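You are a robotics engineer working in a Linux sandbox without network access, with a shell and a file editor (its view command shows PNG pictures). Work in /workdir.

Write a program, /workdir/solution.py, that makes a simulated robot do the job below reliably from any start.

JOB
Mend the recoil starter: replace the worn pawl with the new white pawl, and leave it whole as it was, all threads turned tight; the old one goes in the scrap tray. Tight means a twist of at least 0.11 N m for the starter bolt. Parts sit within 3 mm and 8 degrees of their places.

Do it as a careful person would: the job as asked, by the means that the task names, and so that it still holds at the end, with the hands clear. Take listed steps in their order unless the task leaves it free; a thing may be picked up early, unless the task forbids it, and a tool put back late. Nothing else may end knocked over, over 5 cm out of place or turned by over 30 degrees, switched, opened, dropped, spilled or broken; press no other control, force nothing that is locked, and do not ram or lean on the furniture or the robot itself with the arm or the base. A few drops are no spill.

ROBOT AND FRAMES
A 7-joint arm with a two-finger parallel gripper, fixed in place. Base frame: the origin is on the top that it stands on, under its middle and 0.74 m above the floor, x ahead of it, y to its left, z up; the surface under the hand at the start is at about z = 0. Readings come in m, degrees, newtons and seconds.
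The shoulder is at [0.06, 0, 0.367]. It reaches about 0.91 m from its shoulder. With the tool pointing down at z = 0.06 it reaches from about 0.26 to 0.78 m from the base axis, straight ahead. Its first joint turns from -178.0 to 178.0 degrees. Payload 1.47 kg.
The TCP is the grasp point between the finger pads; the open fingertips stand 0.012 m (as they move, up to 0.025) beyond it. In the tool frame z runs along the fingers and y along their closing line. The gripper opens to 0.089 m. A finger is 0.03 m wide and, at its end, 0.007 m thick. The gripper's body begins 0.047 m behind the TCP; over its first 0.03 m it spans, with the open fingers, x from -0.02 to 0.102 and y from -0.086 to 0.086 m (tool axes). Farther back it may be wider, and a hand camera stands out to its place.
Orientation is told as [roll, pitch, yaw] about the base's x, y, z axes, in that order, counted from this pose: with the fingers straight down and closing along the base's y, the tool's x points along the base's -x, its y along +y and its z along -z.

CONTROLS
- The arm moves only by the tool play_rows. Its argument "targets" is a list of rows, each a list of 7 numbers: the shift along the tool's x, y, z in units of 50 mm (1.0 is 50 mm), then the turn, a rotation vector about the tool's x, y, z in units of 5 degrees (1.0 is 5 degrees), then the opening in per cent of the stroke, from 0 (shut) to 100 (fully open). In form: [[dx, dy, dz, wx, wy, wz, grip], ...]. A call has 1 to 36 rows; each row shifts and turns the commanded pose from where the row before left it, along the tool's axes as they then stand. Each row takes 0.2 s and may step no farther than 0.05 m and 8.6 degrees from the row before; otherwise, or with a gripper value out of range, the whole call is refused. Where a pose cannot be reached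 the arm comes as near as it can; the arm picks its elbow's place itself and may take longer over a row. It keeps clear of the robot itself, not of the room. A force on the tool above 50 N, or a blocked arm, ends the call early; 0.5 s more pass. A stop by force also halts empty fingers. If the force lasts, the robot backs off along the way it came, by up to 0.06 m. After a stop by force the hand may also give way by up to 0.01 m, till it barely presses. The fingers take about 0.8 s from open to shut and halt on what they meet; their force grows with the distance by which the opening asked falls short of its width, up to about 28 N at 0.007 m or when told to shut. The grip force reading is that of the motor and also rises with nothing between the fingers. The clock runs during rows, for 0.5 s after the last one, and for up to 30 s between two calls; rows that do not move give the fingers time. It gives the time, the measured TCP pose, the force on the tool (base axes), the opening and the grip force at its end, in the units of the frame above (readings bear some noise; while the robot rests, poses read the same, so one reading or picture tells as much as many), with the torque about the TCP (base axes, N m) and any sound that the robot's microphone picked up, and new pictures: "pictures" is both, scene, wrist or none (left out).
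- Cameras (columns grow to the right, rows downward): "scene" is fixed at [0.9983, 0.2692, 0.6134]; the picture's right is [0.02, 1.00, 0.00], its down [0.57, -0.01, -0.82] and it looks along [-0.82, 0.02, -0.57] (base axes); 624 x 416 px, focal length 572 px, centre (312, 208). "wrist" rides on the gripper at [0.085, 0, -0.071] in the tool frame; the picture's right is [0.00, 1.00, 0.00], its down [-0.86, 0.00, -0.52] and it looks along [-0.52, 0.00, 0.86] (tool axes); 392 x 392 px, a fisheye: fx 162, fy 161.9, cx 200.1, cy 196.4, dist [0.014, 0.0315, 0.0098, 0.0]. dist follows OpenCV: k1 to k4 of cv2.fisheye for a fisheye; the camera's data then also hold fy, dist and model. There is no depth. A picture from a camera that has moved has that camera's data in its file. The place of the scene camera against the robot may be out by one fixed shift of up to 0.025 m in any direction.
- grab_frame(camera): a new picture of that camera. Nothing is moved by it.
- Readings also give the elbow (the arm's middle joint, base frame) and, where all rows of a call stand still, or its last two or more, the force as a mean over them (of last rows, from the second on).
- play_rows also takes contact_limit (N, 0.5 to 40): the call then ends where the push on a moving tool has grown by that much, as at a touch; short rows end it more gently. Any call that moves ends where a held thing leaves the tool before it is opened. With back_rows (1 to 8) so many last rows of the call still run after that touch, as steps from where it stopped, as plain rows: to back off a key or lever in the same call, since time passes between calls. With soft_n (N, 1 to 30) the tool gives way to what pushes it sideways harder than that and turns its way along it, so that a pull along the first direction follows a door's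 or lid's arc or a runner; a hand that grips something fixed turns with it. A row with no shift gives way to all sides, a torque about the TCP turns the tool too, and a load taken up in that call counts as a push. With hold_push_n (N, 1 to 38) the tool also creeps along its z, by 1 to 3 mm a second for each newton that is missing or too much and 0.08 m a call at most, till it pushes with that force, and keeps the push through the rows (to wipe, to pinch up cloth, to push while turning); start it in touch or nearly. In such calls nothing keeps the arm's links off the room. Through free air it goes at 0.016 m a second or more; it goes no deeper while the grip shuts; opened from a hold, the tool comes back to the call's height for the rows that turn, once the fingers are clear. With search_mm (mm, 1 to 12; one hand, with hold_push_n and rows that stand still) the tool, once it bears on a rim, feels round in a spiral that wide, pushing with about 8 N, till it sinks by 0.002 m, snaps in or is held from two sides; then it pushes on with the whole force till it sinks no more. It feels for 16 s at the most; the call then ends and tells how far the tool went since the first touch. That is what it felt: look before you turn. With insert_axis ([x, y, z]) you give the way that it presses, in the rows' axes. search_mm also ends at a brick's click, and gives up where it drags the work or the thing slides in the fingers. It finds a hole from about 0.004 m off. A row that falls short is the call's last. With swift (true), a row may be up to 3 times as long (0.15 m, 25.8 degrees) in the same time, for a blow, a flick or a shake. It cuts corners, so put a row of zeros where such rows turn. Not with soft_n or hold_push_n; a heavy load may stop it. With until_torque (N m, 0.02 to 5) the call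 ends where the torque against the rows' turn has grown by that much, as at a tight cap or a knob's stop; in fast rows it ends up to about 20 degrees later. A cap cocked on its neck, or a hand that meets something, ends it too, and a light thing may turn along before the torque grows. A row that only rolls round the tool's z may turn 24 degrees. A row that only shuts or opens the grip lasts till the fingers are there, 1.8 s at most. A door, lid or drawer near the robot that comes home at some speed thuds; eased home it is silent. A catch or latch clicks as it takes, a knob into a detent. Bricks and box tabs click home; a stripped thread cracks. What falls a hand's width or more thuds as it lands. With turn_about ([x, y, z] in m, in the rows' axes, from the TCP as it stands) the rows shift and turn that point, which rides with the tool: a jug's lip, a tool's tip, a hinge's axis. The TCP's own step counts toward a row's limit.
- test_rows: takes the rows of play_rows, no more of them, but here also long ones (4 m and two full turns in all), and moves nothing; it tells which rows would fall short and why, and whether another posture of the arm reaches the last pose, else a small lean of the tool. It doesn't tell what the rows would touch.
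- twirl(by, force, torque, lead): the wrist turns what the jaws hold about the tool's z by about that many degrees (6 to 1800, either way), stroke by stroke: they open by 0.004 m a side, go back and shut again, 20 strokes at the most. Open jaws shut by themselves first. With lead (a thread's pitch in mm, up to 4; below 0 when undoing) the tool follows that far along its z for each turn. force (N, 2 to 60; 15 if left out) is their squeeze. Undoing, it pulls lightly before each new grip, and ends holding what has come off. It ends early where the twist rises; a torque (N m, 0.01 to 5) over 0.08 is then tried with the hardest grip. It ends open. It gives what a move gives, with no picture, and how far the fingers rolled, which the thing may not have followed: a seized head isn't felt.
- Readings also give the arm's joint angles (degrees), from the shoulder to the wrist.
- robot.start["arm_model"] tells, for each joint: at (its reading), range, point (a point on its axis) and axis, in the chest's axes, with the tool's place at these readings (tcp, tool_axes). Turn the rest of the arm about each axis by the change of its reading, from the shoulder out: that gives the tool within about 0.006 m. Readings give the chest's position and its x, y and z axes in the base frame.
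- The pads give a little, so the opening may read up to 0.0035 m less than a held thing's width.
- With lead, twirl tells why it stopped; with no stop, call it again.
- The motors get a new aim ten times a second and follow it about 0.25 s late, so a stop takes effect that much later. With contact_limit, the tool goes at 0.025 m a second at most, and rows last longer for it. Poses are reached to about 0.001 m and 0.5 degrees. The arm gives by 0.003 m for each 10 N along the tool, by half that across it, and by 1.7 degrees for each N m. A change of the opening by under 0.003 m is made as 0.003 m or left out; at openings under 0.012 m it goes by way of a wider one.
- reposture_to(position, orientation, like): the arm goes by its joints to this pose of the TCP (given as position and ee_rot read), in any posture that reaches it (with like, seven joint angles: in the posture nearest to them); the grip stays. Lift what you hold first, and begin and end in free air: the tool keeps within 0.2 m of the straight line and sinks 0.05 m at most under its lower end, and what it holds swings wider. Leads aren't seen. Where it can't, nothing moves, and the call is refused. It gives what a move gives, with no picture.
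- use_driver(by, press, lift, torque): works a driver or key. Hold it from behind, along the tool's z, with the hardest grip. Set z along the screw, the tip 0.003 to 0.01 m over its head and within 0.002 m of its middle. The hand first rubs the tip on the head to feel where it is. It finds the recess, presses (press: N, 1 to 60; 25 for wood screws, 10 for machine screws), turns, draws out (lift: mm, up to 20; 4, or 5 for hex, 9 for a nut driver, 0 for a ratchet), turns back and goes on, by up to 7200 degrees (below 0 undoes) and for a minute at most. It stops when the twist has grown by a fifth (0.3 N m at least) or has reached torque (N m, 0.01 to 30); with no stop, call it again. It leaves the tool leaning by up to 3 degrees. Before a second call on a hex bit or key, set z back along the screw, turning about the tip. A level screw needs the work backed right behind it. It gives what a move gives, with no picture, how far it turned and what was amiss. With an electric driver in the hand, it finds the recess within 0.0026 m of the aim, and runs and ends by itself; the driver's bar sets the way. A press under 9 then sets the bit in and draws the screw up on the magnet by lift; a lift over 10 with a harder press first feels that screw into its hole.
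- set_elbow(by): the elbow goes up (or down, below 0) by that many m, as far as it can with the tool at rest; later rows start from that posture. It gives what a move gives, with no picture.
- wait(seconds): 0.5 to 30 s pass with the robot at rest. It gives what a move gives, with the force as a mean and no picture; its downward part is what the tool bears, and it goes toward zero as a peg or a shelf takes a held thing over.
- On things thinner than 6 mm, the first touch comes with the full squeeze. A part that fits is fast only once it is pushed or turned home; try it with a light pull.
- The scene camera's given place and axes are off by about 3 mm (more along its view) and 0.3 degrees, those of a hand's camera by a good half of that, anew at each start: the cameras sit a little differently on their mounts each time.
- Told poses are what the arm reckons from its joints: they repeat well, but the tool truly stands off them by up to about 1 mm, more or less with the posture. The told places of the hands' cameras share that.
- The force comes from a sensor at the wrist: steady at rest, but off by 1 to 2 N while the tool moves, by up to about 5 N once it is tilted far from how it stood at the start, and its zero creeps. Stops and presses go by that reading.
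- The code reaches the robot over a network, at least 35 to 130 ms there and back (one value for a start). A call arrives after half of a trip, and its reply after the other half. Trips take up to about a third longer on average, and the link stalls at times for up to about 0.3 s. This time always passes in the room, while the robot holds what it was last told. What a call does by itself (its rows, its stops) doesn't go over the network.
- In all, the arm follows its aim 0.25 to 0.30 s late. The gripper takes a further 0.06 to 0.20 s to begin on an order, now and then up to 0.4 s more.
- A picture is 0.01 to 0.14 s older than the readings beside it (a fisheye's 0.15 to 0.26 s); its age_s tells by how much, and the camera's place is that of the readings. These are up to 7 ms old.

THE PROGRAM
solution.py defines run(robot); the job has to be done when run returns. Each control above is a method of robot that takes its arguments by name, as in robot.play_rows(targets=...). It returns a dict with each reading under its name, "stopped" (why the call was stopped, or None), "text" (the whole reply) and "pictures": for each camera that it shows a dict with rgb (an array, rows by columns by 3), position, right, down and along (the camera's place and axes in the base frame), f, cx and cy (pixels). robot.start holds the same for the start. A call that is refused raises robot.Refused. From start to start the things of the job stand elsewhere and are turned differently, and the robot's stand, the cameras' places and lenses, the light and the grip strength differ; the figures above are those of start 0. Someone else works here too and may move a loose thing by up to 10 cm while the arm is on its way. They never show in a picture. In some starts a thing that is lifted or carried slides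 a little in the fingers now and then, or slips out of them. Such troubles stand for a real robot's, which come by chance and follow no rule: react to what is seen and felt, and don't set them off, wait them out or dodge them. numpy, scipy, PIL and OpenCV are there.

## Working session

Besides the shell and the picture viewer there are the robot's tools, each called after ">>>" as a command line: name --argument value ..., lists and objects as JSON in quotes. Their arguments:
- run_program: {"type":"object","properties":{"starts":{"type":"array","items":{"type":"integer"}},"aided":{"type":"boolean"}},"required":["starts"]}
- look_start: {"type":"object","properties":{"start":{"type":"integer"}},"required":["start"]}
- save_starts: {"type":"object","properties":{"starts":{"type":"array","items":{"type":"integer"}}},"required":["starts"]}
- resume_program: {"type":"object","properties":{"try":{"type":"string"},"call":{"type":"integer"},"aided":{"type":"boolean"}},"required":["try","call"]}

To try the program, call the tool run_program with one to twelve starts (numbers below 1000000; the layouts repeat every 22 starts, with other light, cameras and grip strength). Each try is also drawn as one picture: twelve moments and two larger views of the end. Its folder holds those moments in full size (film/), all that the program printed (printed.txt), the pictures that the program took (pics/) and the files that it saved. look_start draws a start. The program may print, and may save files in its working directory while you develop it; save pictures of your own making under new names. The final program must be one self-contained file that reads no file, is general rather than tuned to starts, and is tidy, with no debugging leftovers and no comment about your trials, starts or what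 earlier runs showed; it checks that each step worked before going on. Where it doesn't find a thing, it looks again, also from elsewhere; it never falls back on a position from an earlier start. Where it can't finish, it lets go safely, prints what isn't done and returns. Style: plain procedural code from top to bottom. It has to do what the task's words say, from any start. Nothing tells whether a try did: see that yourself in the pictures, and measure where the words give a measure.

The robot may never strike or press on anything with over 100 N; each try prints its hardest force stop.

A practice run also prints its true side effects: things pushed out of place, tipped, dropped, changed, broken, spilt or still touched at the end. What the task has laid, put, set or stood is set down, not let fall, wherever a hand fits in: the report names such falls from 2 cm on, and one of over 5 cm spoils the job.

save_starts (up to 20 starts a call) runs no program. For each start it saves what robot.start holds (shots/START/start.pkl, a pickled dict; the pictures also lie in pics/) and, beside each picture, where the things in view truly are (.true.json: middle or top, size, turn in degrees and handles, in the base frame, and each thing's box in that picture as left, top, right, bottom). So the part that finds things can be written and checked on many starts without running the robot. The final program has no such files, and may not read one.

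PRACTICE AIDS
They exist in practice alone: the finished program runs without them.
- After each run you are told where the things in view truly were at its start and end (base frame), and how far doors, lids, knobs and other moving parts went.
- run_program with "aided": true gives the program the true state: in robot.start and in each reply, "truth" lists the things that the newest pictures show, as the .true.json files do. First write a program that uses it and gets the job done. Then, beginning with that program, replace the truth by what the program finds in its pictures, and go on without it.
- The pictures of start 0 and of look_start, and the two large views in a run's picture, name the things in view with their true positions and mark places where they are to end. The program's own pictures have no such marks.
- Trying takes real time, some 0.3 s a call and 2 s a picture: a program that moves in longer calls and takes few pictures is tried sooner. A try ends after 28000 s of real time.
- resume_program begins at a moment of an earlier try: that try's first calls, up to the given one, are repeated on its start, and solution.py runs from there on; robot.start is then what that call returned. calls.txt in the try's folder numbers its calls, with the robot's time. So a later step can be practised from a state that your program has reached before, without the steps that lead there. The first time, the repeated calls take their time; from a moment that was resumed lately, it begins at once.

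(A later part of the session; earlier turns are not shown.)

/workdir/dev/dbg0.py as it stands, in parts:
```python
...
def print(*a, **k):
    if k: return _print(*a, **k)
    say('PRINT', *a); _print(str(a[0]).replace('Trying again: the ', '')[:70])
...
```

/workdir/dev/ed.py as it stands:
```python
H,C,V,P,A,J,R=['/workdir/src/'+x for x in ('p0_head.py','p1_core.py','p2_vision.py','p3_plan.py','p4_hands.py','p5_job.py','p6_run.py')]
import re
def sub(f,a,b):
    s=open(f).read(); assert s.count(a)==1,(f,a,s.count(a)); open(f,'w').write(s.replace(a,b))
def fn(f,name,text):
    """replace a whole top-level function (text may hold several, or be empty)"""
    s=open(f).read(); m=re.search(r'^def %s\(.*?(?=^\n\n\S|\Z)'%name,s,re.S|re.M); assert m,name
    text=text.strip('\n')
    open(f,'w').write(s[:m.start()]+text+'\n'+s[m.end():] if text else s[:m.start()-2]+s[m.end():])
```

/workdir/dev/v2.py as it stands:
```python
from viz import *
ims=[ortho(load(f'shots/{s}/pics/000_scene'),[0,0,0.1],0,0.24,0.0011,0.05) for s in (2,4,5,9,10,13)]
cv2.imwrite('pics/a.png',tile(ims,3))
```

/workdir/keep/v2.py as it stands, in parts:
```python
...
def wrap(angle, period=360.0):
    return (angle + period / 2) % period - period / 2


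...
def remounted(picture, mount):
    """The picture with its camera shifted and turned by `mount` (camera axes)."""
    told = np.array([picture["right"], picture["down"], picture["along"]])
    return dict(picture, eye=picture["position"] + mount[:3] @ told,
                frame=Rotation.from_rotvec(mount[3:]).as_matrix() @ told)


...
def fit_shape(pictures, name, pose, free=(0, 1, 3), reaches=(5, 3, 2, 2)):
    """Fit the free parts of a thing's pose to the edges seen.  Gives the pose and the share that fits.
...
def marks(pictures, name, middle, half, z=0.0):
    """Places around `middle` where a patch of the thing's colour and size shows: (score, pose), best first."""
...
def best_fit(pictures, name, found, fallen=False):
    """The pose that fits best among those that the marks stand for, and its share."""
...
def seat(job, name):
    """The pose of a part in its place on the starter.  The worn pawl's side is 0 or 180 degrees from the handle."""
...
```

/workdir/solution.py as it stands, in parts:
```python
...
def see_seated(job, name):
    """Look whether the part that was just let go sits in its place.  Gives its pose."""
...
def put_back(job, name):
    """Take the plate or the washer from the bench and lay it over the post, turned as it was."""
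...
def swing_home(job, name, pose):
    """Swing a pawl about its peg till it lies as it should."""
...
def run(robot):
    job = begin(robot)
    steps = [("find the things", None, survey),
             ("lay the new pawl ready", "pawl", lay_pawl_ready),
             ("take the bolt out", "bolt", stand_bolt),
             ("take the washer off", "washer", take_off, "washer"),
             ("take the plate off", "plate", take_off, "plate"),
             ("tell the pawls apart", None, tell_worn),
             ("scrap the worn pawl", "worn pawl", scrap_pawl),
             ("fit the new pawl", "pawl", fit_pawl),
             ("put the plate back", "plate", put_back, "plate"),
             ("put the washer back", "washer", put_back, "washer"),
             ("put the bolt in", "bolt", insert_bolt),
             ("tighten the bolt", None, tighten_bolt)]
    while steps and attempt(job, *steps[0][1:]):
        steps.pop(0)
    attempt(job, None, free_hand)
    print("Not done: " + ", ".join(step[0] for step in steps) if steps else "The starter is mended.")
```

>>> run_program --starts '[88,89,90,91,92,93,94,95,96,97,98]'

```text
start 88: the program ran to its end; ended at 736 s after 339 calls; force stops 0; side effects: none; picture: runs/056_start88/film.png
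truly, at the start (base frame, m): recoil starter middle [0.244, 0.237, 0.031], turned 45.0 degrees; white pawl middle [0.332, 0.476, 0.011], turned 60.0 degrees; guide plate middle [0.238, 0.231, 0.051], turned 45.0 degrees; brake washer middle [0.238, 0.231, 0.059], turned 45.0 degrees; starter bolt middle [0.238, 0.231, 0.057], turned 45.0 degrees; scrap top [0.435, 0.513, 0.004], turned 36.0 degrees; starter leaflet middle [0.118, 0.499, 0.133], turned 38.0 degrees
truly, at the end (base frame, m): recoil starter middle [0.243, 0.236, 0.031], turned 49.0 degrees; white pawl middle [0.248, 0.26, 0.032], turned 47.0 degrees; guide plate middle [0.238, 0.23, 0.051], turned 49.0 degrees; brake washer middle [0.238, 0.23, 0.059], turned 49.0 degrees; starter bolt middle [0.238, 0.23, 0.057], turned 135.0 degrees; worn pawl middle [0.437, 0.515, 0.011], turned -34.0 degrees; scrap top [0.435, 0.513, 0.004], turned 36.0 degrees; starter leaflet middle [0.118, 0.499, 0.133], turned 38.0 degrees; pawl block middle [0.492, 0.383, 0.008], turned 36.0 degrees; scrap tray middle [0.435, 0.513, 0.015], turned 36.0 degrees
Trying again: the washer is not in the fingers
The bolt is tightened to 0.18 N m.
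The starter is mended.

start 89: the program ran to its end; ended at 748 s after 343 calls; force stops 0; side effects: none; picture: runs/056_start89/film.png
truly, at the start (base frame, m): recoil starter middle [0.483, 0.21, 0.031], turned 112.0 degrees; white pawl middle [0.508, 0.18, 0.032], turned -68.0 degrees; white pawl middle [0.283, 0.196, 0.011], turned 94.0 degrees; guide plate middle [0.486, 0.203, 0.051], turned 112.0 degrees; brake washer middle [0.486, 0.203, 0.059], turned 112.0 degrees; starter bolt middle [0.486, 0.203, 0.057], turned 112.0 degrees; scrap top [0.211, 0.287, 0.004], turned -28.0 degrees; scrap tray middle [0.211, 0.287, 0.015], turned -28.0 degrees; pawl block middle [0.079, 0.278, 0.008], turned 177.0 degrees; starter leaflet middle [0.471, -0.056, 0.133], turned 175.0 degrees
truly, at the end (base frame, m): recoil starter middle [0.483, 0.211, 0.031], turned 111.0 degrees; white pawl middle [0.507, 0.181, 0.032], turned -69.0 degrees; guide plate middle [0.486, 0.203, 0.051], turned 111.0 degrees; brake washer middle [0.486, 0.204, 0.059], turned 109.0 degrees; starter bolt middle [0.486, 0.203, 0.057], turned -134.0 degrees; worn pawl middle [0.213, 0.288, 0.011], turned -132.0 degrees; scrap top [0.211, 0.287, 0.004], turned -28.0 degrees; starter leaflet middle [0.471, -0.056, 0.133], turned 175.0 degrees; scrap tray middle [0.211, 0.287, 0.015], turned -28.0 degrees; length of timber middle [0.765, -0.053, 0.019], turned -96.0 degrees; pawl block middle [0.079, 0.277, 0.008], turned 177.0 degrees
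Trying again: the washer is not in the fingers
The bolt is tightened to 0.18 N m.
The starter is mended.

start 90: the program ran to its end; ended at 783 s after 386 calls; force stops 0; side effects: none; picture: runs/056_start90/film.png
truly, at the start (base frame, m): recoil starter middle [0.305, 0.154, 0.031], turned -7.0 degrees; white pawl middle [0.589, 0.101, 0.011], turned 150.0 degrees; guide plate middle [0.297, 0.156, 0.051], turned -7.0 degrees; brake washer middle [0.297, 0.156, 0.059], turned -7.0 degrees; starter bolt middle [0.297, 0.156, 0.057], turned -7.0 degrees; scrap top [0.598, 0.297, 0.004], turned 11.0 degrees; starter leaflet middle [0.281, 0.461, 0.133], turned 27.0 degrees
truly, at the end (base frame, m): recoil starter middle [0.306, 0.155, 0.031], turned -8.0 degrees; white pawl middle [0.328, 0.164, 0.032], turned -8.0 degrees; guide plate middle [0.298, 0.156, 0.051], turned -8.0 degrees; brake washer middle [0.298, 0.156, 0.059], turned -8.0 degrees; starter bolt middle [0.298, 0.156, 0.057], turned 117.0 degrees; worn pawl middle [0.598, 0.296, 0.011], turned -60.0 degrees; scrap top [0.598, 0.297, 0.004], turned 11.0 degrees; starter leaflet middle [0.281, 0.461, 0.133], turned 27.0 degrees; pawl block middle [0.596, 0.154, 0.008], turned 12.0 degrees; scrap tray middle [0.598, 0.297, 0.015], turned 11.0 degrees
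Trying again: the plate slipped from the fingers
Trying again: the plate slipped from the fingers
Trying again: the plate slipped from the fingers
Trying again: the plate slipped from the fingers
The bolt is tightened to 0.18 N m.
The starter is mended.

start 91: the program ran to its end; ended at 653 s after 310 calls; force stops 0; side effects: none; picture: runs/056_start91/film.png
truly, at the start (base frame, m): recoil starter middle [0.409, 0.254, 0.031], turned 164.0 degrees; white pawl middle [0.37, 0.124, 0.011], turned 69.0 degrees; guide plate middle [0.417, 0.251, 0.051], turned 164.0 degrees; brake washer middle [0.417, 0.251, 0.059], turned 164.0 degrees; starter bolt middle [0.417, 0.251, 0.057], turned 164.0 degrees; scrap top [0.182, 0.207, 0.004], turned 88.0 degrees; starter leaflet middle [0.39, -0.128, 0.133], turned 160.0 degrees; length of timber middle [0.758, -0.081, 0.019], turned -96.0 degrees
truly, at the end (base frame, m): recoil starter middle [0.41, 0.255, 0.031], turned 163.0 degrees; white pawl middle [0.449, 0.255, 0.032], turned -18.0 degrees; guide plate middle [0.418, 0.253, 0.051], turned 162.0 degrees; brake washer middle [0.418, 0.253, 0.059], turned 162.0 degrees; starter bolt middle [0.418, 0.252, 0.057], turned -63.0 degrees; worn pawl middle [0.183, 0.197, 0.01], turned -157.0 degrees; scrap top [0.182, 0.207, 0.004], turned 88.0 degrees; scrap tray middle [0.182, 0.207, 0.015], turned 88.0 degrees; pawl block middle [0.078, 0.26, 0.008], turned 176.0 degrees; starter leaflet middle [0.39, -0.128, 0.133], turned 160.0 degrees
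The bolt is tightened to 0.20 N m.
The starter is mended.

start 92: the program ran to its end; ended at 719 s after 339 calls; force stops 0; side effects: none; picture: runs/056_start92/film.png
truly, at the start (base frame, m): recoil starter middle [0.284, 0.329, 0.031], turned 41.0 degrees; white pawl middle [0.428, 0.234, 0.011], turned 147.0 degrees; guide plate middle [0.278, 0.324, 0.051], turned 41.0 degrees; brake washer middle [0.278, 0.324, 0.059], turned 41.0 degrees; starter bolt middle [0.278, 0.324, 0.057], turned 41.0 degrees; scrap top [0.456, 0.523, 0.004], turned 34.0 degrees; pawl block middle [0.51, 0.391, 0.008], turned 34.0 degrees; scrap tray middle [0.456, 0.523, 0.015], turned 34.0 degrees; starter leaflet middle [0.007, 0.518, 0.133], turned 36.0 degrees
truly, at the end (base frame, m): recoil starter middle [0.284, 0.33, 0.031], turned 39.0 degrees; white pawl middle [0.293, 0.352, 0.032], turned 40.0 degrees; guide plate middle [0.278, 0.325, 0.051], turned 39.0 degrees; brake washer middle [0.278, 0.325, 0.059], turned 38.0 degrees; starter bolt middle [0.278, 0.325, 0.057], turned 121.0 degrees; worn pawl middle [0.458, 0.524, 0.011], turned -35.0 degrees; scrap top [0.456, 0.523, 0.004], turned 34.0 degrees; pawl block middle [0.51, 0.391, 0.008], turned 34.0 degrees; scrap tray middle [0.456, 0.523, 0.015], turned 34.0 degrees; starter leaflet middle [0.007, 0.518, 0.133], turned 36.0 degrees
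Trying again: the plate is not in the fingers
The bolt is tightened to 0.20 N m.
The starter is mended.

start 93: the program ran to its end; ended at 654 s after 318 calls; force stops 0; side effects: none; picture: runs/056_start93/film.png
truly, at the start (base frame, m): recoil starter middle [0.232, 0.251, 0.031], turned 1.0 degrees; white pawl middle [0.196, 0.238, 0.032], turned -179.0 degrees; white pawl middle [0.371, 0.406, 0.011], turned -60.0 degrees; guide plate middle [0.224, 0.251, 0.051], turned 1.0 degrees; brake washer middle [0.224, 0.251, 0.059], turned 1.0 degrees; starter bolt middle [0.224, 0.251, 0.057], turned 1.0 degrees; worn pawl middle [0.253, 0.263, 0.032], turned 1.0 degrees; scrap top [0.437, 0.547, 0.004], turned 35.0 degrees
truly, at the end (base frame, m): recoil starter middle [0.231, 0.251, 0.031], turned 3.0 degrees; white pawl middle [0.251, 0.264, 0.032], turned 3.0 degrees; guide plate middle [0.223, 0.251, 0.051], turned 3.0 degrees; brake washer middle [0.223, 0.251, 0.059], turned 3.0 degrees; starter bolt middle [0.223, 0.251, 0.057], turned 139.0 degrees; worn pawl middle [0.432, 0.549, 0.01], turned 42.0 degrees; scrap top [0.437, 0.547, 0.004], turned 35.0 degrees; pawl block middle [0.493, 0.416, 0.008], turned 35.0 degrees; starter leaflet middle [0.123, 0.612, 0.133], turned 35.0 degrees; scrap tray middle [0.437, 0.547, 0.015], turned 35.0 degrees
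The bolt is tightened to 0.17 N m.
The starter is mended.

start 94: the program ran to its end; ended at 849 s after 412 calls; force stops 0; side effects: none; picture: runs/056_start94/film.png
truly, at the start (base frame, m): recoil starter middle [0.295, 0.364, 0.031], turned -8.0 degrees; white pawl middle [0.256, 0.358, 0.032], turned 172.0 degrees; white pawl middle [0.602, 0.495, 0.011], turned 87.0 degrees; guide plate middle [0.287, 0.366, 0.051], turned -8.0 degrees; brake washer middle [0.287, 0.366, 0.059], turned -8.0 degrees; starter bolt middle [0.287, 0.366, 0.057], turned -8.0 degrees; scrap top [0.445, 0.586, 0.004], turned 37.0 degrees
truly, at the end (base frame, m): recoil starter middle [0.295, 0.365, 0.031], turned -9.0 degrees; white pawl middle [0.317, 0.373, 0.032], turned -9.0 degrees; guide plate middle [0.287, 0.366, 0.051], turned -9.0 degrees; brake washer middle [0.287, 0.366, 0.059], turned -10.0 degrees; starter bolt middle [0.287, 0.366, 0.057], turned 80.0 degrees; worn pawl middle [0.448, 0.585, 0.011], turned -138.0 degrees; scrap top [0.445, 0.586, 0.004], turned 37.0 degrees; pawl block middle [0.504, 0.455, 0.008], turned 36.0 degrees; scrap tray middle [0.445, 0.586, 0.015], turned 37.0 degrees; starter leaflet middle [0.007, 0.49, 0.133], turned 32.0 degrees
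Trying again: the pawl slipped from the fingers
Trying again: the plate is not in the fingers
The bolt is tightened to 0.19 N m.
The starter is mended.

start 95: the program ran to its end; ended at 708 s after 336 calls; force stops 0; side effects: none; picture: runs/056_start95/film.png
truly, at the start (base frame, m): recoil starter middle [0.377, 0.257, 0.031], turned 35.0 degrees; white pawl middle [0.576, 0.325, 0.011], turned 83.0 degrees; guide plate middle [0.371, 0.252, 0.051], turned 35.0 degrees; brake washer middle [0.371, 0.252, 0.059], turned 35.0 degrees; starter bolt middle [0.371, 0.252, 0.057], turned 35.0 degrees; scrap top [0.497, 0.511, 0.004], turned 31.0 degrees; starter leaflet middle [0.038, 0.533, 0.133], turned 23.0 degrees; scrap tray middle [0.497, 0.511, 0.015], turned 31.0 degrees
truly, at the end (base frame, m): recoil starter middle [0.378, 0.259, 0.031], turned 35.0 degrees; white pawl middle [0.354, 0.228, 0.032], turned -144.0 degrees; white pawl middle [0.388, 0.281, 0.032], turned 36.0 degrees; guide plate middle [0.372, 0.254, 0.051], turned 35.0 degrees; brake washer middle [0.372, 0.254, 0.059], turned 35.0 degrees; starter bolt middle [0.371, 0.255, 0.057], turned 123.0 degrees; worn pawl middle [0.498, 0.512, 0.011], turned -39.0 degrees; scrap top [0.497, 0.511, 0.004], turned 31.0 degrees; pawl block middle [0.542, 0.375, 0.008], turned 30.0 degrees; scrap tray middle [0.497, 0.511, 0.015], turned 31.0 degrees; starter leaflet middle [0.038, 0.533, 0.133], turned 23.0 degrees
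Trying again: the pawl is not in the fingers
The bolt is tightened to 0.18 N m.
The starter is mended.

start 96: the program ran to its end; ended at 646 s after 305 calls; force stops 0; side effects: none; picture: runs/056_start96/film.png
truly, at the start (base frame, m): recoil starter middle [0.302, 0.331, 0.031], turned 31.0 degrees; white pawl middle [0.547, 0.359, 0.011], turned -172.0 degrees; guide plate middle [0.295, 0.327, 0.051], turned 31.0 degrees; brake washer middle [0.295, 0.327, 0.059], turned 31.0 degrees; starter bolt middle [0.295, 0.327, 0.057], turned 31.0 degrees; scrap top [0.43, 0.542, 0.004], turned 37.0 degrees; starter leaflet middle [-0.017, 0.468, 0.133], turned 26.0 degrees
truly, at the end (base frame, m): recoil starter middle [0.303, 0.331, 0.031], turned 30.0 degrees; white pawl middle [0.315, 0.351, 0.032], turned 32.0 degrees; guide plate middle [0.296, 0.327, 0.051], turned 30.0 degrees; brake washer middle [0.295, 0.327, 0.059], turned 27.0 degrees; starter bolt middle [0.296, 0.327, 0.057], turned 138.0 degrees; worn pawl middle [0.43, 0.544, 0.011], turned -35.0 degrees; scrap top [0.43, 0.542, 0.004], turned 37.0 degrees; pawl block middle [0.491, 0.413, 0.008], turned 37.0 degrees; scrap tray middle [0.43, 0.542, 0.015], turned 37.0 degrees; starter leaflet middle [-0.017, 0.468, 0.133], turned 26.0 degrees
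The bolt is tightened to 0.17 N m.
The starter is mended.

start 97: the program ran to its end; ended at 706 s after 323 calls; force stops 0; side effects: none; picture: runs/056_start97/film.png
truly, at the start (base frame, m): recoil starter middle [0.028, -0.239, 0.031], turned -97.0 degrees; white pawl middle [0.099, -0.68, 0.011], turned 111.0 degrees; guide plate middle [0.029, -0.231, 0.051], turned -97.0 degrees; brake washer middle [0.029, -0.231, 0.059], turned -97.0 degrees; starter bolt middle [0.029, -0.231, 0.057], turned -97.0 degrees; scrap top [0.1, -0.51, 0.004], turned 1.0 degrees
truly, at the end (base frame, m): recoil starter middle [0.028, -0.239, 0.031], turned -96.0 degrees; white pawl middle [0.038, -0.261, 0.032], turned -96.0 degrees; guide plate middle [0.029, -0.231, 0.051], turned -96.0 degrees; brake washer middle [0.029, -0.231, 0.059], turned -82.0 degrees; starter bolt middle [0.029, -0.231, 0.057], turned 48.0 degrees; worn pawl middle [0.093, -0.512, 0.01], turned 81.0 degrees; scrap top [0.1, -0.51, 0.004], turned 1.0 degrees; scrap tray middle [0.1, -0.51, 0.015], turned 1.0 degrees; starter leaflet middle [0.333, -0.37, 0.133], turned -97.0 degrees; pawl block middle [0.015, -0.616, 0.008], turned -91.0 degrees; length of timber middle [0.332, 0.078, 0.019], turned -4.0 degrees
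Trying again: the washer slipped from the fingers
The bolt is tightened to 0.17 N m.
The starter is mended.

start 98: the program ran to its end; ended at 701 s after 325 calls; force stops 0; side effects: none; picture: runs/056_start98/film.png
truly, at the start (base frame, m): recoil starter middle [0.13, -0.223, 0.031], turned -48.0 degrees; white pawl middle [0.514, -0.603, 0.011], turned 73.0 degrees; guide plate middle [0.125, -0.217, 0.051], turned -48.0 degrees; brake washer middle [0.125, -0.217, 0.059], turned -48.0 degrees; starter bolt middle [0.125, -0.217, 0.057], turned -48.0 degrees; worn pawl middle [0.153, -0.23, 0.032], turned -48.0 degrees; scrap top [0.372, -0.277, 0.004], turned 115.0 degrees; pawl block middle [0.365, -0.521, 0.008], turned -59.0 degrees; scrap tray middle [0.372, -0.277, 0.015], turned 115.0 degrees
truly, at the end (base frame, m): recoil starter middle [0.129, -0.223, 0.031], turned -49.0 degrees; white pawl middle [0.152, -0.231, 0.032], turned -49.0 degrees; guide plate middle [0.124, -0.217, 0.051], turned -48.0 degrees; brake washer middle [0.124, -0.217, 0.059], turned -49.0 degrees; starter bolt middle [0.124, -0.217, 0.057], turned 68.0 degrees; worn pawl middle [0.371, -0.276, 0.011], turned 35.0 degrees; scrap top [0.372, -0.277, 0.004], turned 115.0 degrees; scrap tray middle [0.372, -0.277, 0.015], turned 115.0 degrees; pawl block middle [0.364, -0.521, 0.008], turned -59.0 degrees
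The bolt is tightened to 0.19 N m.
The starter is mended.
```

```bash
cd /workdir; grep -n "def hand_picture" -B22 -A8 src/p2*.py | head -60; cat runs/056_start89/pics/003_wrist.json | head -c 600
```

```text
29-
30-def tinted(colours, name):
31-    return np.min(colours @ np.float32(np.atleast_2d(TINTS[name]).T), -1)
32-
33-
34-def clear_view(picture, place, axes, width):
35-    """Mask of a hand picture without the hand itself and the dark corners."""
36-    mask = np.zeros(picture["rgb"].shape[:2], np.uint8)
37-    cv2.circle(mask, (round(picture["cx"]), round(picture["cy"])), min(mask.shape) // 2 - 9, 1, -1)
38-    tip, half = tip_reach(width), width / 2
39-    blade = [(half - 0.002, tip + 0.002), (half + 0.010, tip + 0.002), (half + 0.018, tip - 0.017),
40-             (half + 0.018, tip - 0.05), (half - 0.002, tip - 0.05)]
41-    link = [(half - 0.002, tip - 0.03), (half + 0.022, tip - 0.03), (half + 0.075, -0.05), (half - 0.002, -0.07)]
42-    parts = [[(x, side * y, z) for y, z in outline for x in (-0.017, 0.017)]
43-             for outline in (blade, link) for side in (-1, 1)]
44-    parts += [[(0.022, y + dy, z) for dy in (0, 0.025) for z in (-0.039, -0.15)] for y in np.arange(-0.1, 0.09, 0.025)]
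45-    for part in parts:
46-        corners = project(picture, place + np.array(part) @ axes.T)
47-        cv2.fillConvexPoly(mask, cv2.convexHull(np.round(corners).astype(np.int32)), 0)
48-    return mask
49-
50-
51:def hand_picture(job):
52-    picture = remounted(job["robot"].grab_frame(camera="wrist")["pictures"]["wrist"], job["mount"])
53-    picture["clear"] = clear_view(picture, job["place"], job["axes"], job["width"])
54-    return picture
55-
56-
57-def scene_picture(job):
58-    picture = remounted(job["robot"].grab_frame(camera="scene")["pictures"]["scene"], np.zeros(6))
59-    picture["clear"] = np.ones(picture["rgb"].shape[:2], np.uint8)
{"position": [0.2445, 0.2527, 0.38], "right": [0.0012, 1.0, 0.0005], "down": [0.8562, -0.0013, 0.5166], "along": [0.5166, -0.0001, -0.8562], "f": 162.0, "cx": 200.1, "cy": 196.4, "fy": 161.9, "dist": [0.014, 0.0315, 0.0098, 0.0], "model": "fisheye", "age_s": 0.223}
```

```bash
cd /workdir && cat > dev/verify.py <<'E'
import sys,glob,json,numpy as np,cv2
from PIL import Image
sys.path.insert(0,'/workdir/keep')
import v2 as S
def load(f):
    p=json.load(open(f[:-4]+'.json')); p['rgb']=np.array(Image.open(f).convert('RGB'))
    raw=dict(p); p=S.remounted(p,np.zeros(6)); m=np.zeros(p['rgb'].shape[:2],np.uint8)
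    cv2.circle(m,(200,196),187,1,-1); p['clear']=m; return p,np.array(raw['position'])
for d in sorted(sum([glob.glob('/workdir/runs/%s*/'%r) for r in sys.argv[1:]],[])):
    out='none'
    for f in sorted(glob.glob(d+'pics/*_wrist.png'),key=lambda s:-int(s.split('/')[-1].split('_')[0])):
        z=json.load(open(f[:-4]+'.json'))['position'][2]
        if min(abs(z-h) for h in (.19,.23,.29))>.003: continue
        p,c=load(f); st,sh=S.best_fit([p],'starter',S.marks([p],'starter',np.r_[c[:2],0],.14)[:1])
        if st is None or sh<.4: continue
        st,sh=S.fit_shape([p],'starter',st,(0,1,2,3)); res=[]
        for side in (0,180):
            job={'things':{'starter':st},'side':side}; home=S.seat(job,'pawl')
            pose,share=S.fit_shape([p],'pawl',home,(0,1,3))
            res.append((share,1000*np.linalg.norm(pose[:2]-home[:2]),S.wrap(pose[3]-home[3])))
        if min(r[0] for r in res)>.45:
            out=f.split('/')[-1][:3]+' '+' | '.join('fit %.2f off %.1f mm %.1f deg'%r for r in res); break
    print(d.split('/')[-2],out)
E
python3 dev/verify.py 047 048 056
```

```text
047_start66 none
047_start67 none
047_start68 221 fit 0.79 off 1.0 mm 0.2 deg | fit 0.83 off 0.3 mm 0.0 deg
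047_start69 none
047_start70 220 fit 0.70 off 0.1 mm 1.4 deg | fit 0.72 off 0.3 mm 0.2 deg
047_start71 none
047_start72 none
047_start73 none
047_start74 none
047_start75 221 fit 0.79 off 1.3 mm -1.5 deg | fit 0.65 off 0.4 mm -0.3 deg
047_start76 225 fit 0.70 off 0.8 mm -0.8 deg | fit 0.71 off 0.7 mm -0.5 deg
048_start77 none
048_start78 none
048_start79 none
048_start80 none
048_start81 none
048_start82 219 fit 0.75 off 1.1 mm -1.7 deg | fit 0.82 off 1.0 mm -0.4 deg
048_start83 216 fit 0.69 off 0.5 mm -1.1 deg | fit 0.75 off 0.8 mm -0.1 deg
048_start84 none
048_start85 244 fit 0.69 off 1.0 mm -1.5 deg | fit 0.72 off 0.4 mm -0.1 deg
048_start86 none
048_start87 221 fit 0.75 off 0.2 mm -0.3 deg | fit 0.64 off 0.3 mm -0.2 deg
056_start88 226 fit 0.80 off 1.3 mm -2.2 deg | fit 0.80 off 0.4 mm 0.1 deg
056_start89 none
056_start90 none
056_start91 none
056_start92 none
056_start93 none
056_start94 274 fit 0.75 off 0.7 mm -1.0 deg | fit 0.74 off 0.5 mm 0.2 deg
056_start95 none
056_start96 none
056_start97 242 fit 0.75 off 0.6 mm 0.0 deg | fit 0.75 off 0.5 mm -0.1 deg
056_start98 231 fit 0.76 off 0.5 mm -1.1 deg | fit 0.69 off 0.5 mm -0.5 deg
```

```bash
cd /workdir && sed -i 's/if min(abs(z-h) for h in (.19,.23,.29))>.003: continue/if not .18<z<.31: continue/' dev/verify.py && python3 dev/verify.py 047 048 056 | sed 's/fit //g; s/off //g; s/_start/ /'
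```

```text
047 66 none
047 67 308 0.48 1.4 mm -3.4 deg | 0.53 0.2 mm -0.5 deg
047 68 221 0.79 1.0 mm 0.2 deg | 0.83 0.3 mm 0.0 deg
047 69 none
047 70 220 0.70 0.1 mm 1.4 deg | 0.72 0.3 mm 0.2 deg
047 71 none
047 72 none
047 73 none
047 74 none
047 75 221 0.79 1.3 mm -1.5 deg | 0.65 0.4 mm -0.3 deg
047 76 225 0.70 0.8 mm -0.8 deg | 0.71 0.7 mm -0.5 deg
048 77 none
048 78 none
048 79 248 0.51 0.8 mm -2.0 deg | 0.56 0.4 mm -0.3 deg
048 80 none
048 81 none
048 82 219 0.75 1.1 mm -1.7 deg | 0.82 1.0 mm -0.4 deg
048 83 216 0.69 0.5 mm -1.1 deg | 0.75 0.8 mm -0.1 deg
048 84 none
048 85 244 0.69 1.0 mm -1.5 deg | 0.72 0.4 mm -0.1 deg
048 86 none
048 87 221 0.75 0.2 mm -0.3 deg | 0.64 0.3 mm -0.2 deg
056 88 226 0.80 1.3 mm -2.2 deg | 0.80 0.4 mm 0.1 deg
056 89 none
056 90 281 0.57 0.7 mm -0.8 deg | 0.62 0.3 mm 0.4 deg
056 91 none
056 92 253 0.61 4.7 mm -1.0 deg | 0.86 0.5 mm -0.2 deg
056 93 none
056 94 290 0.60 1.1 mm -2.4 deg | 0.60 0.3 mm -1.0 deg
056 95 none
056 96 none
056 97 242 0.75 0.6 mm 0.0 deg | 0.75 0.5 mm -0.1 deg
056 98 231 0.76 0.5 mm -1.1 deg | 0.69 0.5 mm -0.5 deg
```

```bash
cd /workdir && python3 - <<'E'
import sys; sys.argv=['x']
exec(open('dev/verify.py').read())
for n in ('264','266'):
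    f='runs/047_start69/pics/%s_wrist.png'%n
    p,c=load(f); m=S.marks([p],'starter',np.r_[c[:2],0],.14)[:1]; print(c,m)
    st,sh=S.best_fit([p],'starter',m); print(st,sh)
    st,sh=S.fit_shape([p],'starter',st,(0,1,2,3)); print(st,sh)
    for side in (0,180):
        home=S.seat({'things':{'starter':st},'side':side},'pawl'); print(home,S.fit_shape([p],'pawl',home,(0,1,3)))
E
```

```text
[0.4139 0.2516 0.1893] [(np.float64(0.7974135875701904), array([0.4179, 0.2476, 0.    , 0.    , 0.    ]))]
[4.16416449e-01 2.49128425e-01 0.00000000e+00 4.03995120e+02
 0.00000000e+00] 0.6482586228941375
[ 4.16212150e-01  2.49483628e-01 -1.36779922e-03  4.03954986e+02
  0.00000000e+00] 0.9629652316330309
[4.28759708e-01 2.78250949e-01 3.60322008e-02 4.03954986e+02
 0.00000000e+00] (array([4.31571790e-01, 2.78876352e-01, 3.60322008e-02, 3.80917667e+02,
       0.00000000e+00]), np.float64(0.004229918201739689))
[4.03664591e-01 2.20716306e-01 3.60322008e-02 5.83954986e+02
 0.00000000e+00] (array([4.00499369e-01, 2.19109401e-01, 3.60322008e-02, 5.66731980e+02,
       0.00000000e+00]), np.float64(0.006106023948688301))
[0.4138 0.2515 0.1892] [(np.float64(0.8413704633712769), array([0.4178, 0.2475, 0.    , 0.    , 0.    ]))]
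[4.16581521e-01 2.48721196e-01 0.00000000e+00 4.03924931e+02
 0.00000000e+00] 0.6711016196958647
[ 4.16381788e-01  2.48972006e-01 -1.29475057e-03  4.03883774e+02
  0.00000000e+00] 0.9648818738053503
[4.28965092e-01 2.77723710e-01 3.61052494e-02 4.03883774e+02
 0.00000000e+00] (array([4.30648987e-01, 2.78949206e-01, 3.61052494e-02, 3.90391623e+02,
       0.00000000e+00]), 0.0)
[4.03798485e-01 2.20220302e-01 3.61052494e-02 5.83883774e+02
 0.00000000e+00] (array([4.00167559e-01, 2.19435983e-01, 3.61052494e-02, 5.59808649e+02,
       0.00000000e+00]), np.float64(0.005599246790987755))
```

```bash
cd /workdir && python3 - <<'E'
s=open('dev/verify.py').read()
a=s.index("        st,sh=S.fit_shape([p],'starter',st,(0,1,2,3))")
s=s[:a]+'''        st,sh=S.fit_shape([p],'starter',st,(0,1,2,3)); all3=[]
        if np.linalg.norm(st[:2]-c[:2])>.02: continue
        for turn in (0,120,240):
            res=[]
            for side in (0,180):
                job={'things':{'starter':st},'side':side+turn}; home=S.seat(job,'pawl')
                pose,share=S.fit_shape([p],'pawl',home,(0,1,3))
                res.append((share,1000*np.linalg.norm(pose[:2]-home[:2]),S.wrap(pose[3]-home[3])))
            all3.append(res)
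        res=max(all3,key=lambda res:min(r[0] for r in res))
        if min(r[0] for r in res)>.45:
            out=f.split('/')[-1][:3]+' '+' | '.join('%.2f %.1fmm %.1fdeg'%r for r in res); break
    print(d.split('/')[-2].replace('_start',' '),out)
'''
open('dev/verify.py','w').write(s)
E
python3 dev/verify.py 047 048 056
```

```text
047 66 none
047 67 286 0.76 0.9mm -1.3deg | 0.73 0.6mm -0.1deg
047 68 221 0.79 1.0mm 0.2deg | 0.83 0.3mm 0.0deg
047 69 266 0.85 0.6mm 0.0deg | 0.67 0.2mm -0.2deg
047 70 220 0.70 0.1mm 1.4deg | 0.72 0.3mm 0.2deg
047 71 266 0.69 0.5mm 0.4deg | 0.78 0.1mm 0.2deg
047 72 none
047 73 228 0.67 0.6mm 0.4deg | 0.69 0.1mm -0.2deg
047 74 none
047 75 221 0.79 1.3mm -1.5deg | 0.65 0.4mm -0.3deg
047 76 225 0.70 0.8mm -0.8deg | 0.71 0.7mm -0.5deg
048 77 281 0.71 0.2mm 1.4deg | 0.79 0.2mm 0.3deg
048 78 226 0.67 0.5mm -1.2deg | 0.67 0.3mm -0.2deg
048 79 222 0.73 0.8mm -0.9deg | 0.77 0.5mm -0.1deg
048 80 none
048 81 none
048 82 219 0.75 1.1mm -1.7deg | 0.82 1.0mm -0.4deg
048 83 216 0.69 0.5mm -1.1deg | 0.75 0.8mm -0.1deg
048 84 226 0.65 0.6mm -0.5deg | 0.80 0.5mm 0.1deg
048 85 244 0.69 1.0mm -1.5deg | 0.72 0.4mm -0.1deg
048 86 none
048 87 221 0.75 0.2mm -0.3deg | 0.64 0.3mm -0.2deg
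056 88 226 0.80 1.3mm -2.2deg | 0.80 0.4mm 0.1deg
056 89 220 0.75 0.1mm 0.3deg | 0.84 0.6mm -0.0deg
056 90 219 0.66 0.4mm 0.4deg | 0.74 0.3mm -0.3deg
056 91 229 0.63 0.9mm -0.8deg | 0.78 0.2mm -0.0deg
056 92 231 0.76 0.8mm 0.1deg | 0.77 0.3mm 0.1deg
056 93 225 0.74 0.7mm -0.1deg | 0.64 0.1mm -0.2deg
056 94 274 0.75 0.7mm -1.0deg | 0.74 0.5mm 0.2deg
056 95 257 0.81 0.2mm -0.0deg | 0.74 0.4mm 0.3deg
056 96 224 0.69 0.2mm 2.3deg | 0.75 0.4mm -0.0deg
056 97 242 0.75 0.6mm 0.0deg | 0.75 0.5mm -0.1deg
056 98 231 0.76 0.5mm -1.1deg | 0.69 0.5mm -0.5deg
```

```bash
cd /workdir && sed -i 's/if st is None or sh<.4: continue/if st is None: continue/' dev/verify.py && python3 dev/verify.py 048_start80 048_start81 047_start66 047_start72 047_start74
```

```text
047 66 257 0.74 0.3mm 1.1deg | 0.67 0.1mm 0.1deg
047 72 221 0.77 0.3mm 0.7deg | 0.73 0.5mm -0.2deg
047 74 229 0.67 0.5mm -0.0deg | 0.79 0.3mm 0.2deg
048 80 220 0.78 0.6mm -0.1deg | 0.65 0.1mm -0.2deg
048 81 203 0.65 0.8mm -0.4deg | 0.74 0.3mm -0.4deg
```

```bash
cd /workdir && python3 - <<'E'
exec(open('/workdir/dev/ed.py').read())
s=open(J).read()
s+='''

def cover_pawls(job):
    """See that both white pawls lie as they should, then put the plate back over them."""
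    if "plate" not in job["seated"]:
        for _ in range(2):
            job["side"] += 180
            swing_home(job, "pawl", see_seated(job, "pawl"))
        put_back(job, "plate")
'''
open(J,'w').write(s)
sub(R,'''("put the plate back", "plate", put_back, "plate"),''','''("put the plate back", "plate", cover_pawls),''')
E
cat src/p*.py > solution.py && ./ck | sed -n '1p;$p' && cp solution.py keep/v3.py; tail -22 src/p5*.py | head -16
```

```text
unused []
smoke ok
def fit_pawl(job):
    """Take the new pawl by its top and put its peg into the empty hole of the reel."""
    def mouth_by():
        home = seat(job, "pawl")
        return carrying(job, raised(home, -PEG_END[2] - PAWL_THICK / 2), home[3], LOW_LEAN - 90)

    if "pawl" not in job["seated"]:
        lay_pawl_ready(job)
        fetch(job, "pawl", flat_grip(job["things"]["pawl"]), PAWL_LENGTH)
        hover(job, "starter", lambda: raised(mouth_by(), 0.035))
        fit_in(job, mouth_by(), lowest_tip(mouth_by(), job["axes"], PAWL_LENGTH) - REEL_TOP)
        let_go(job, 0.04, 0.008)
    swing_home(job, "pawl", see_seated(job, "pawl"))


def cover_pawls(job):
```

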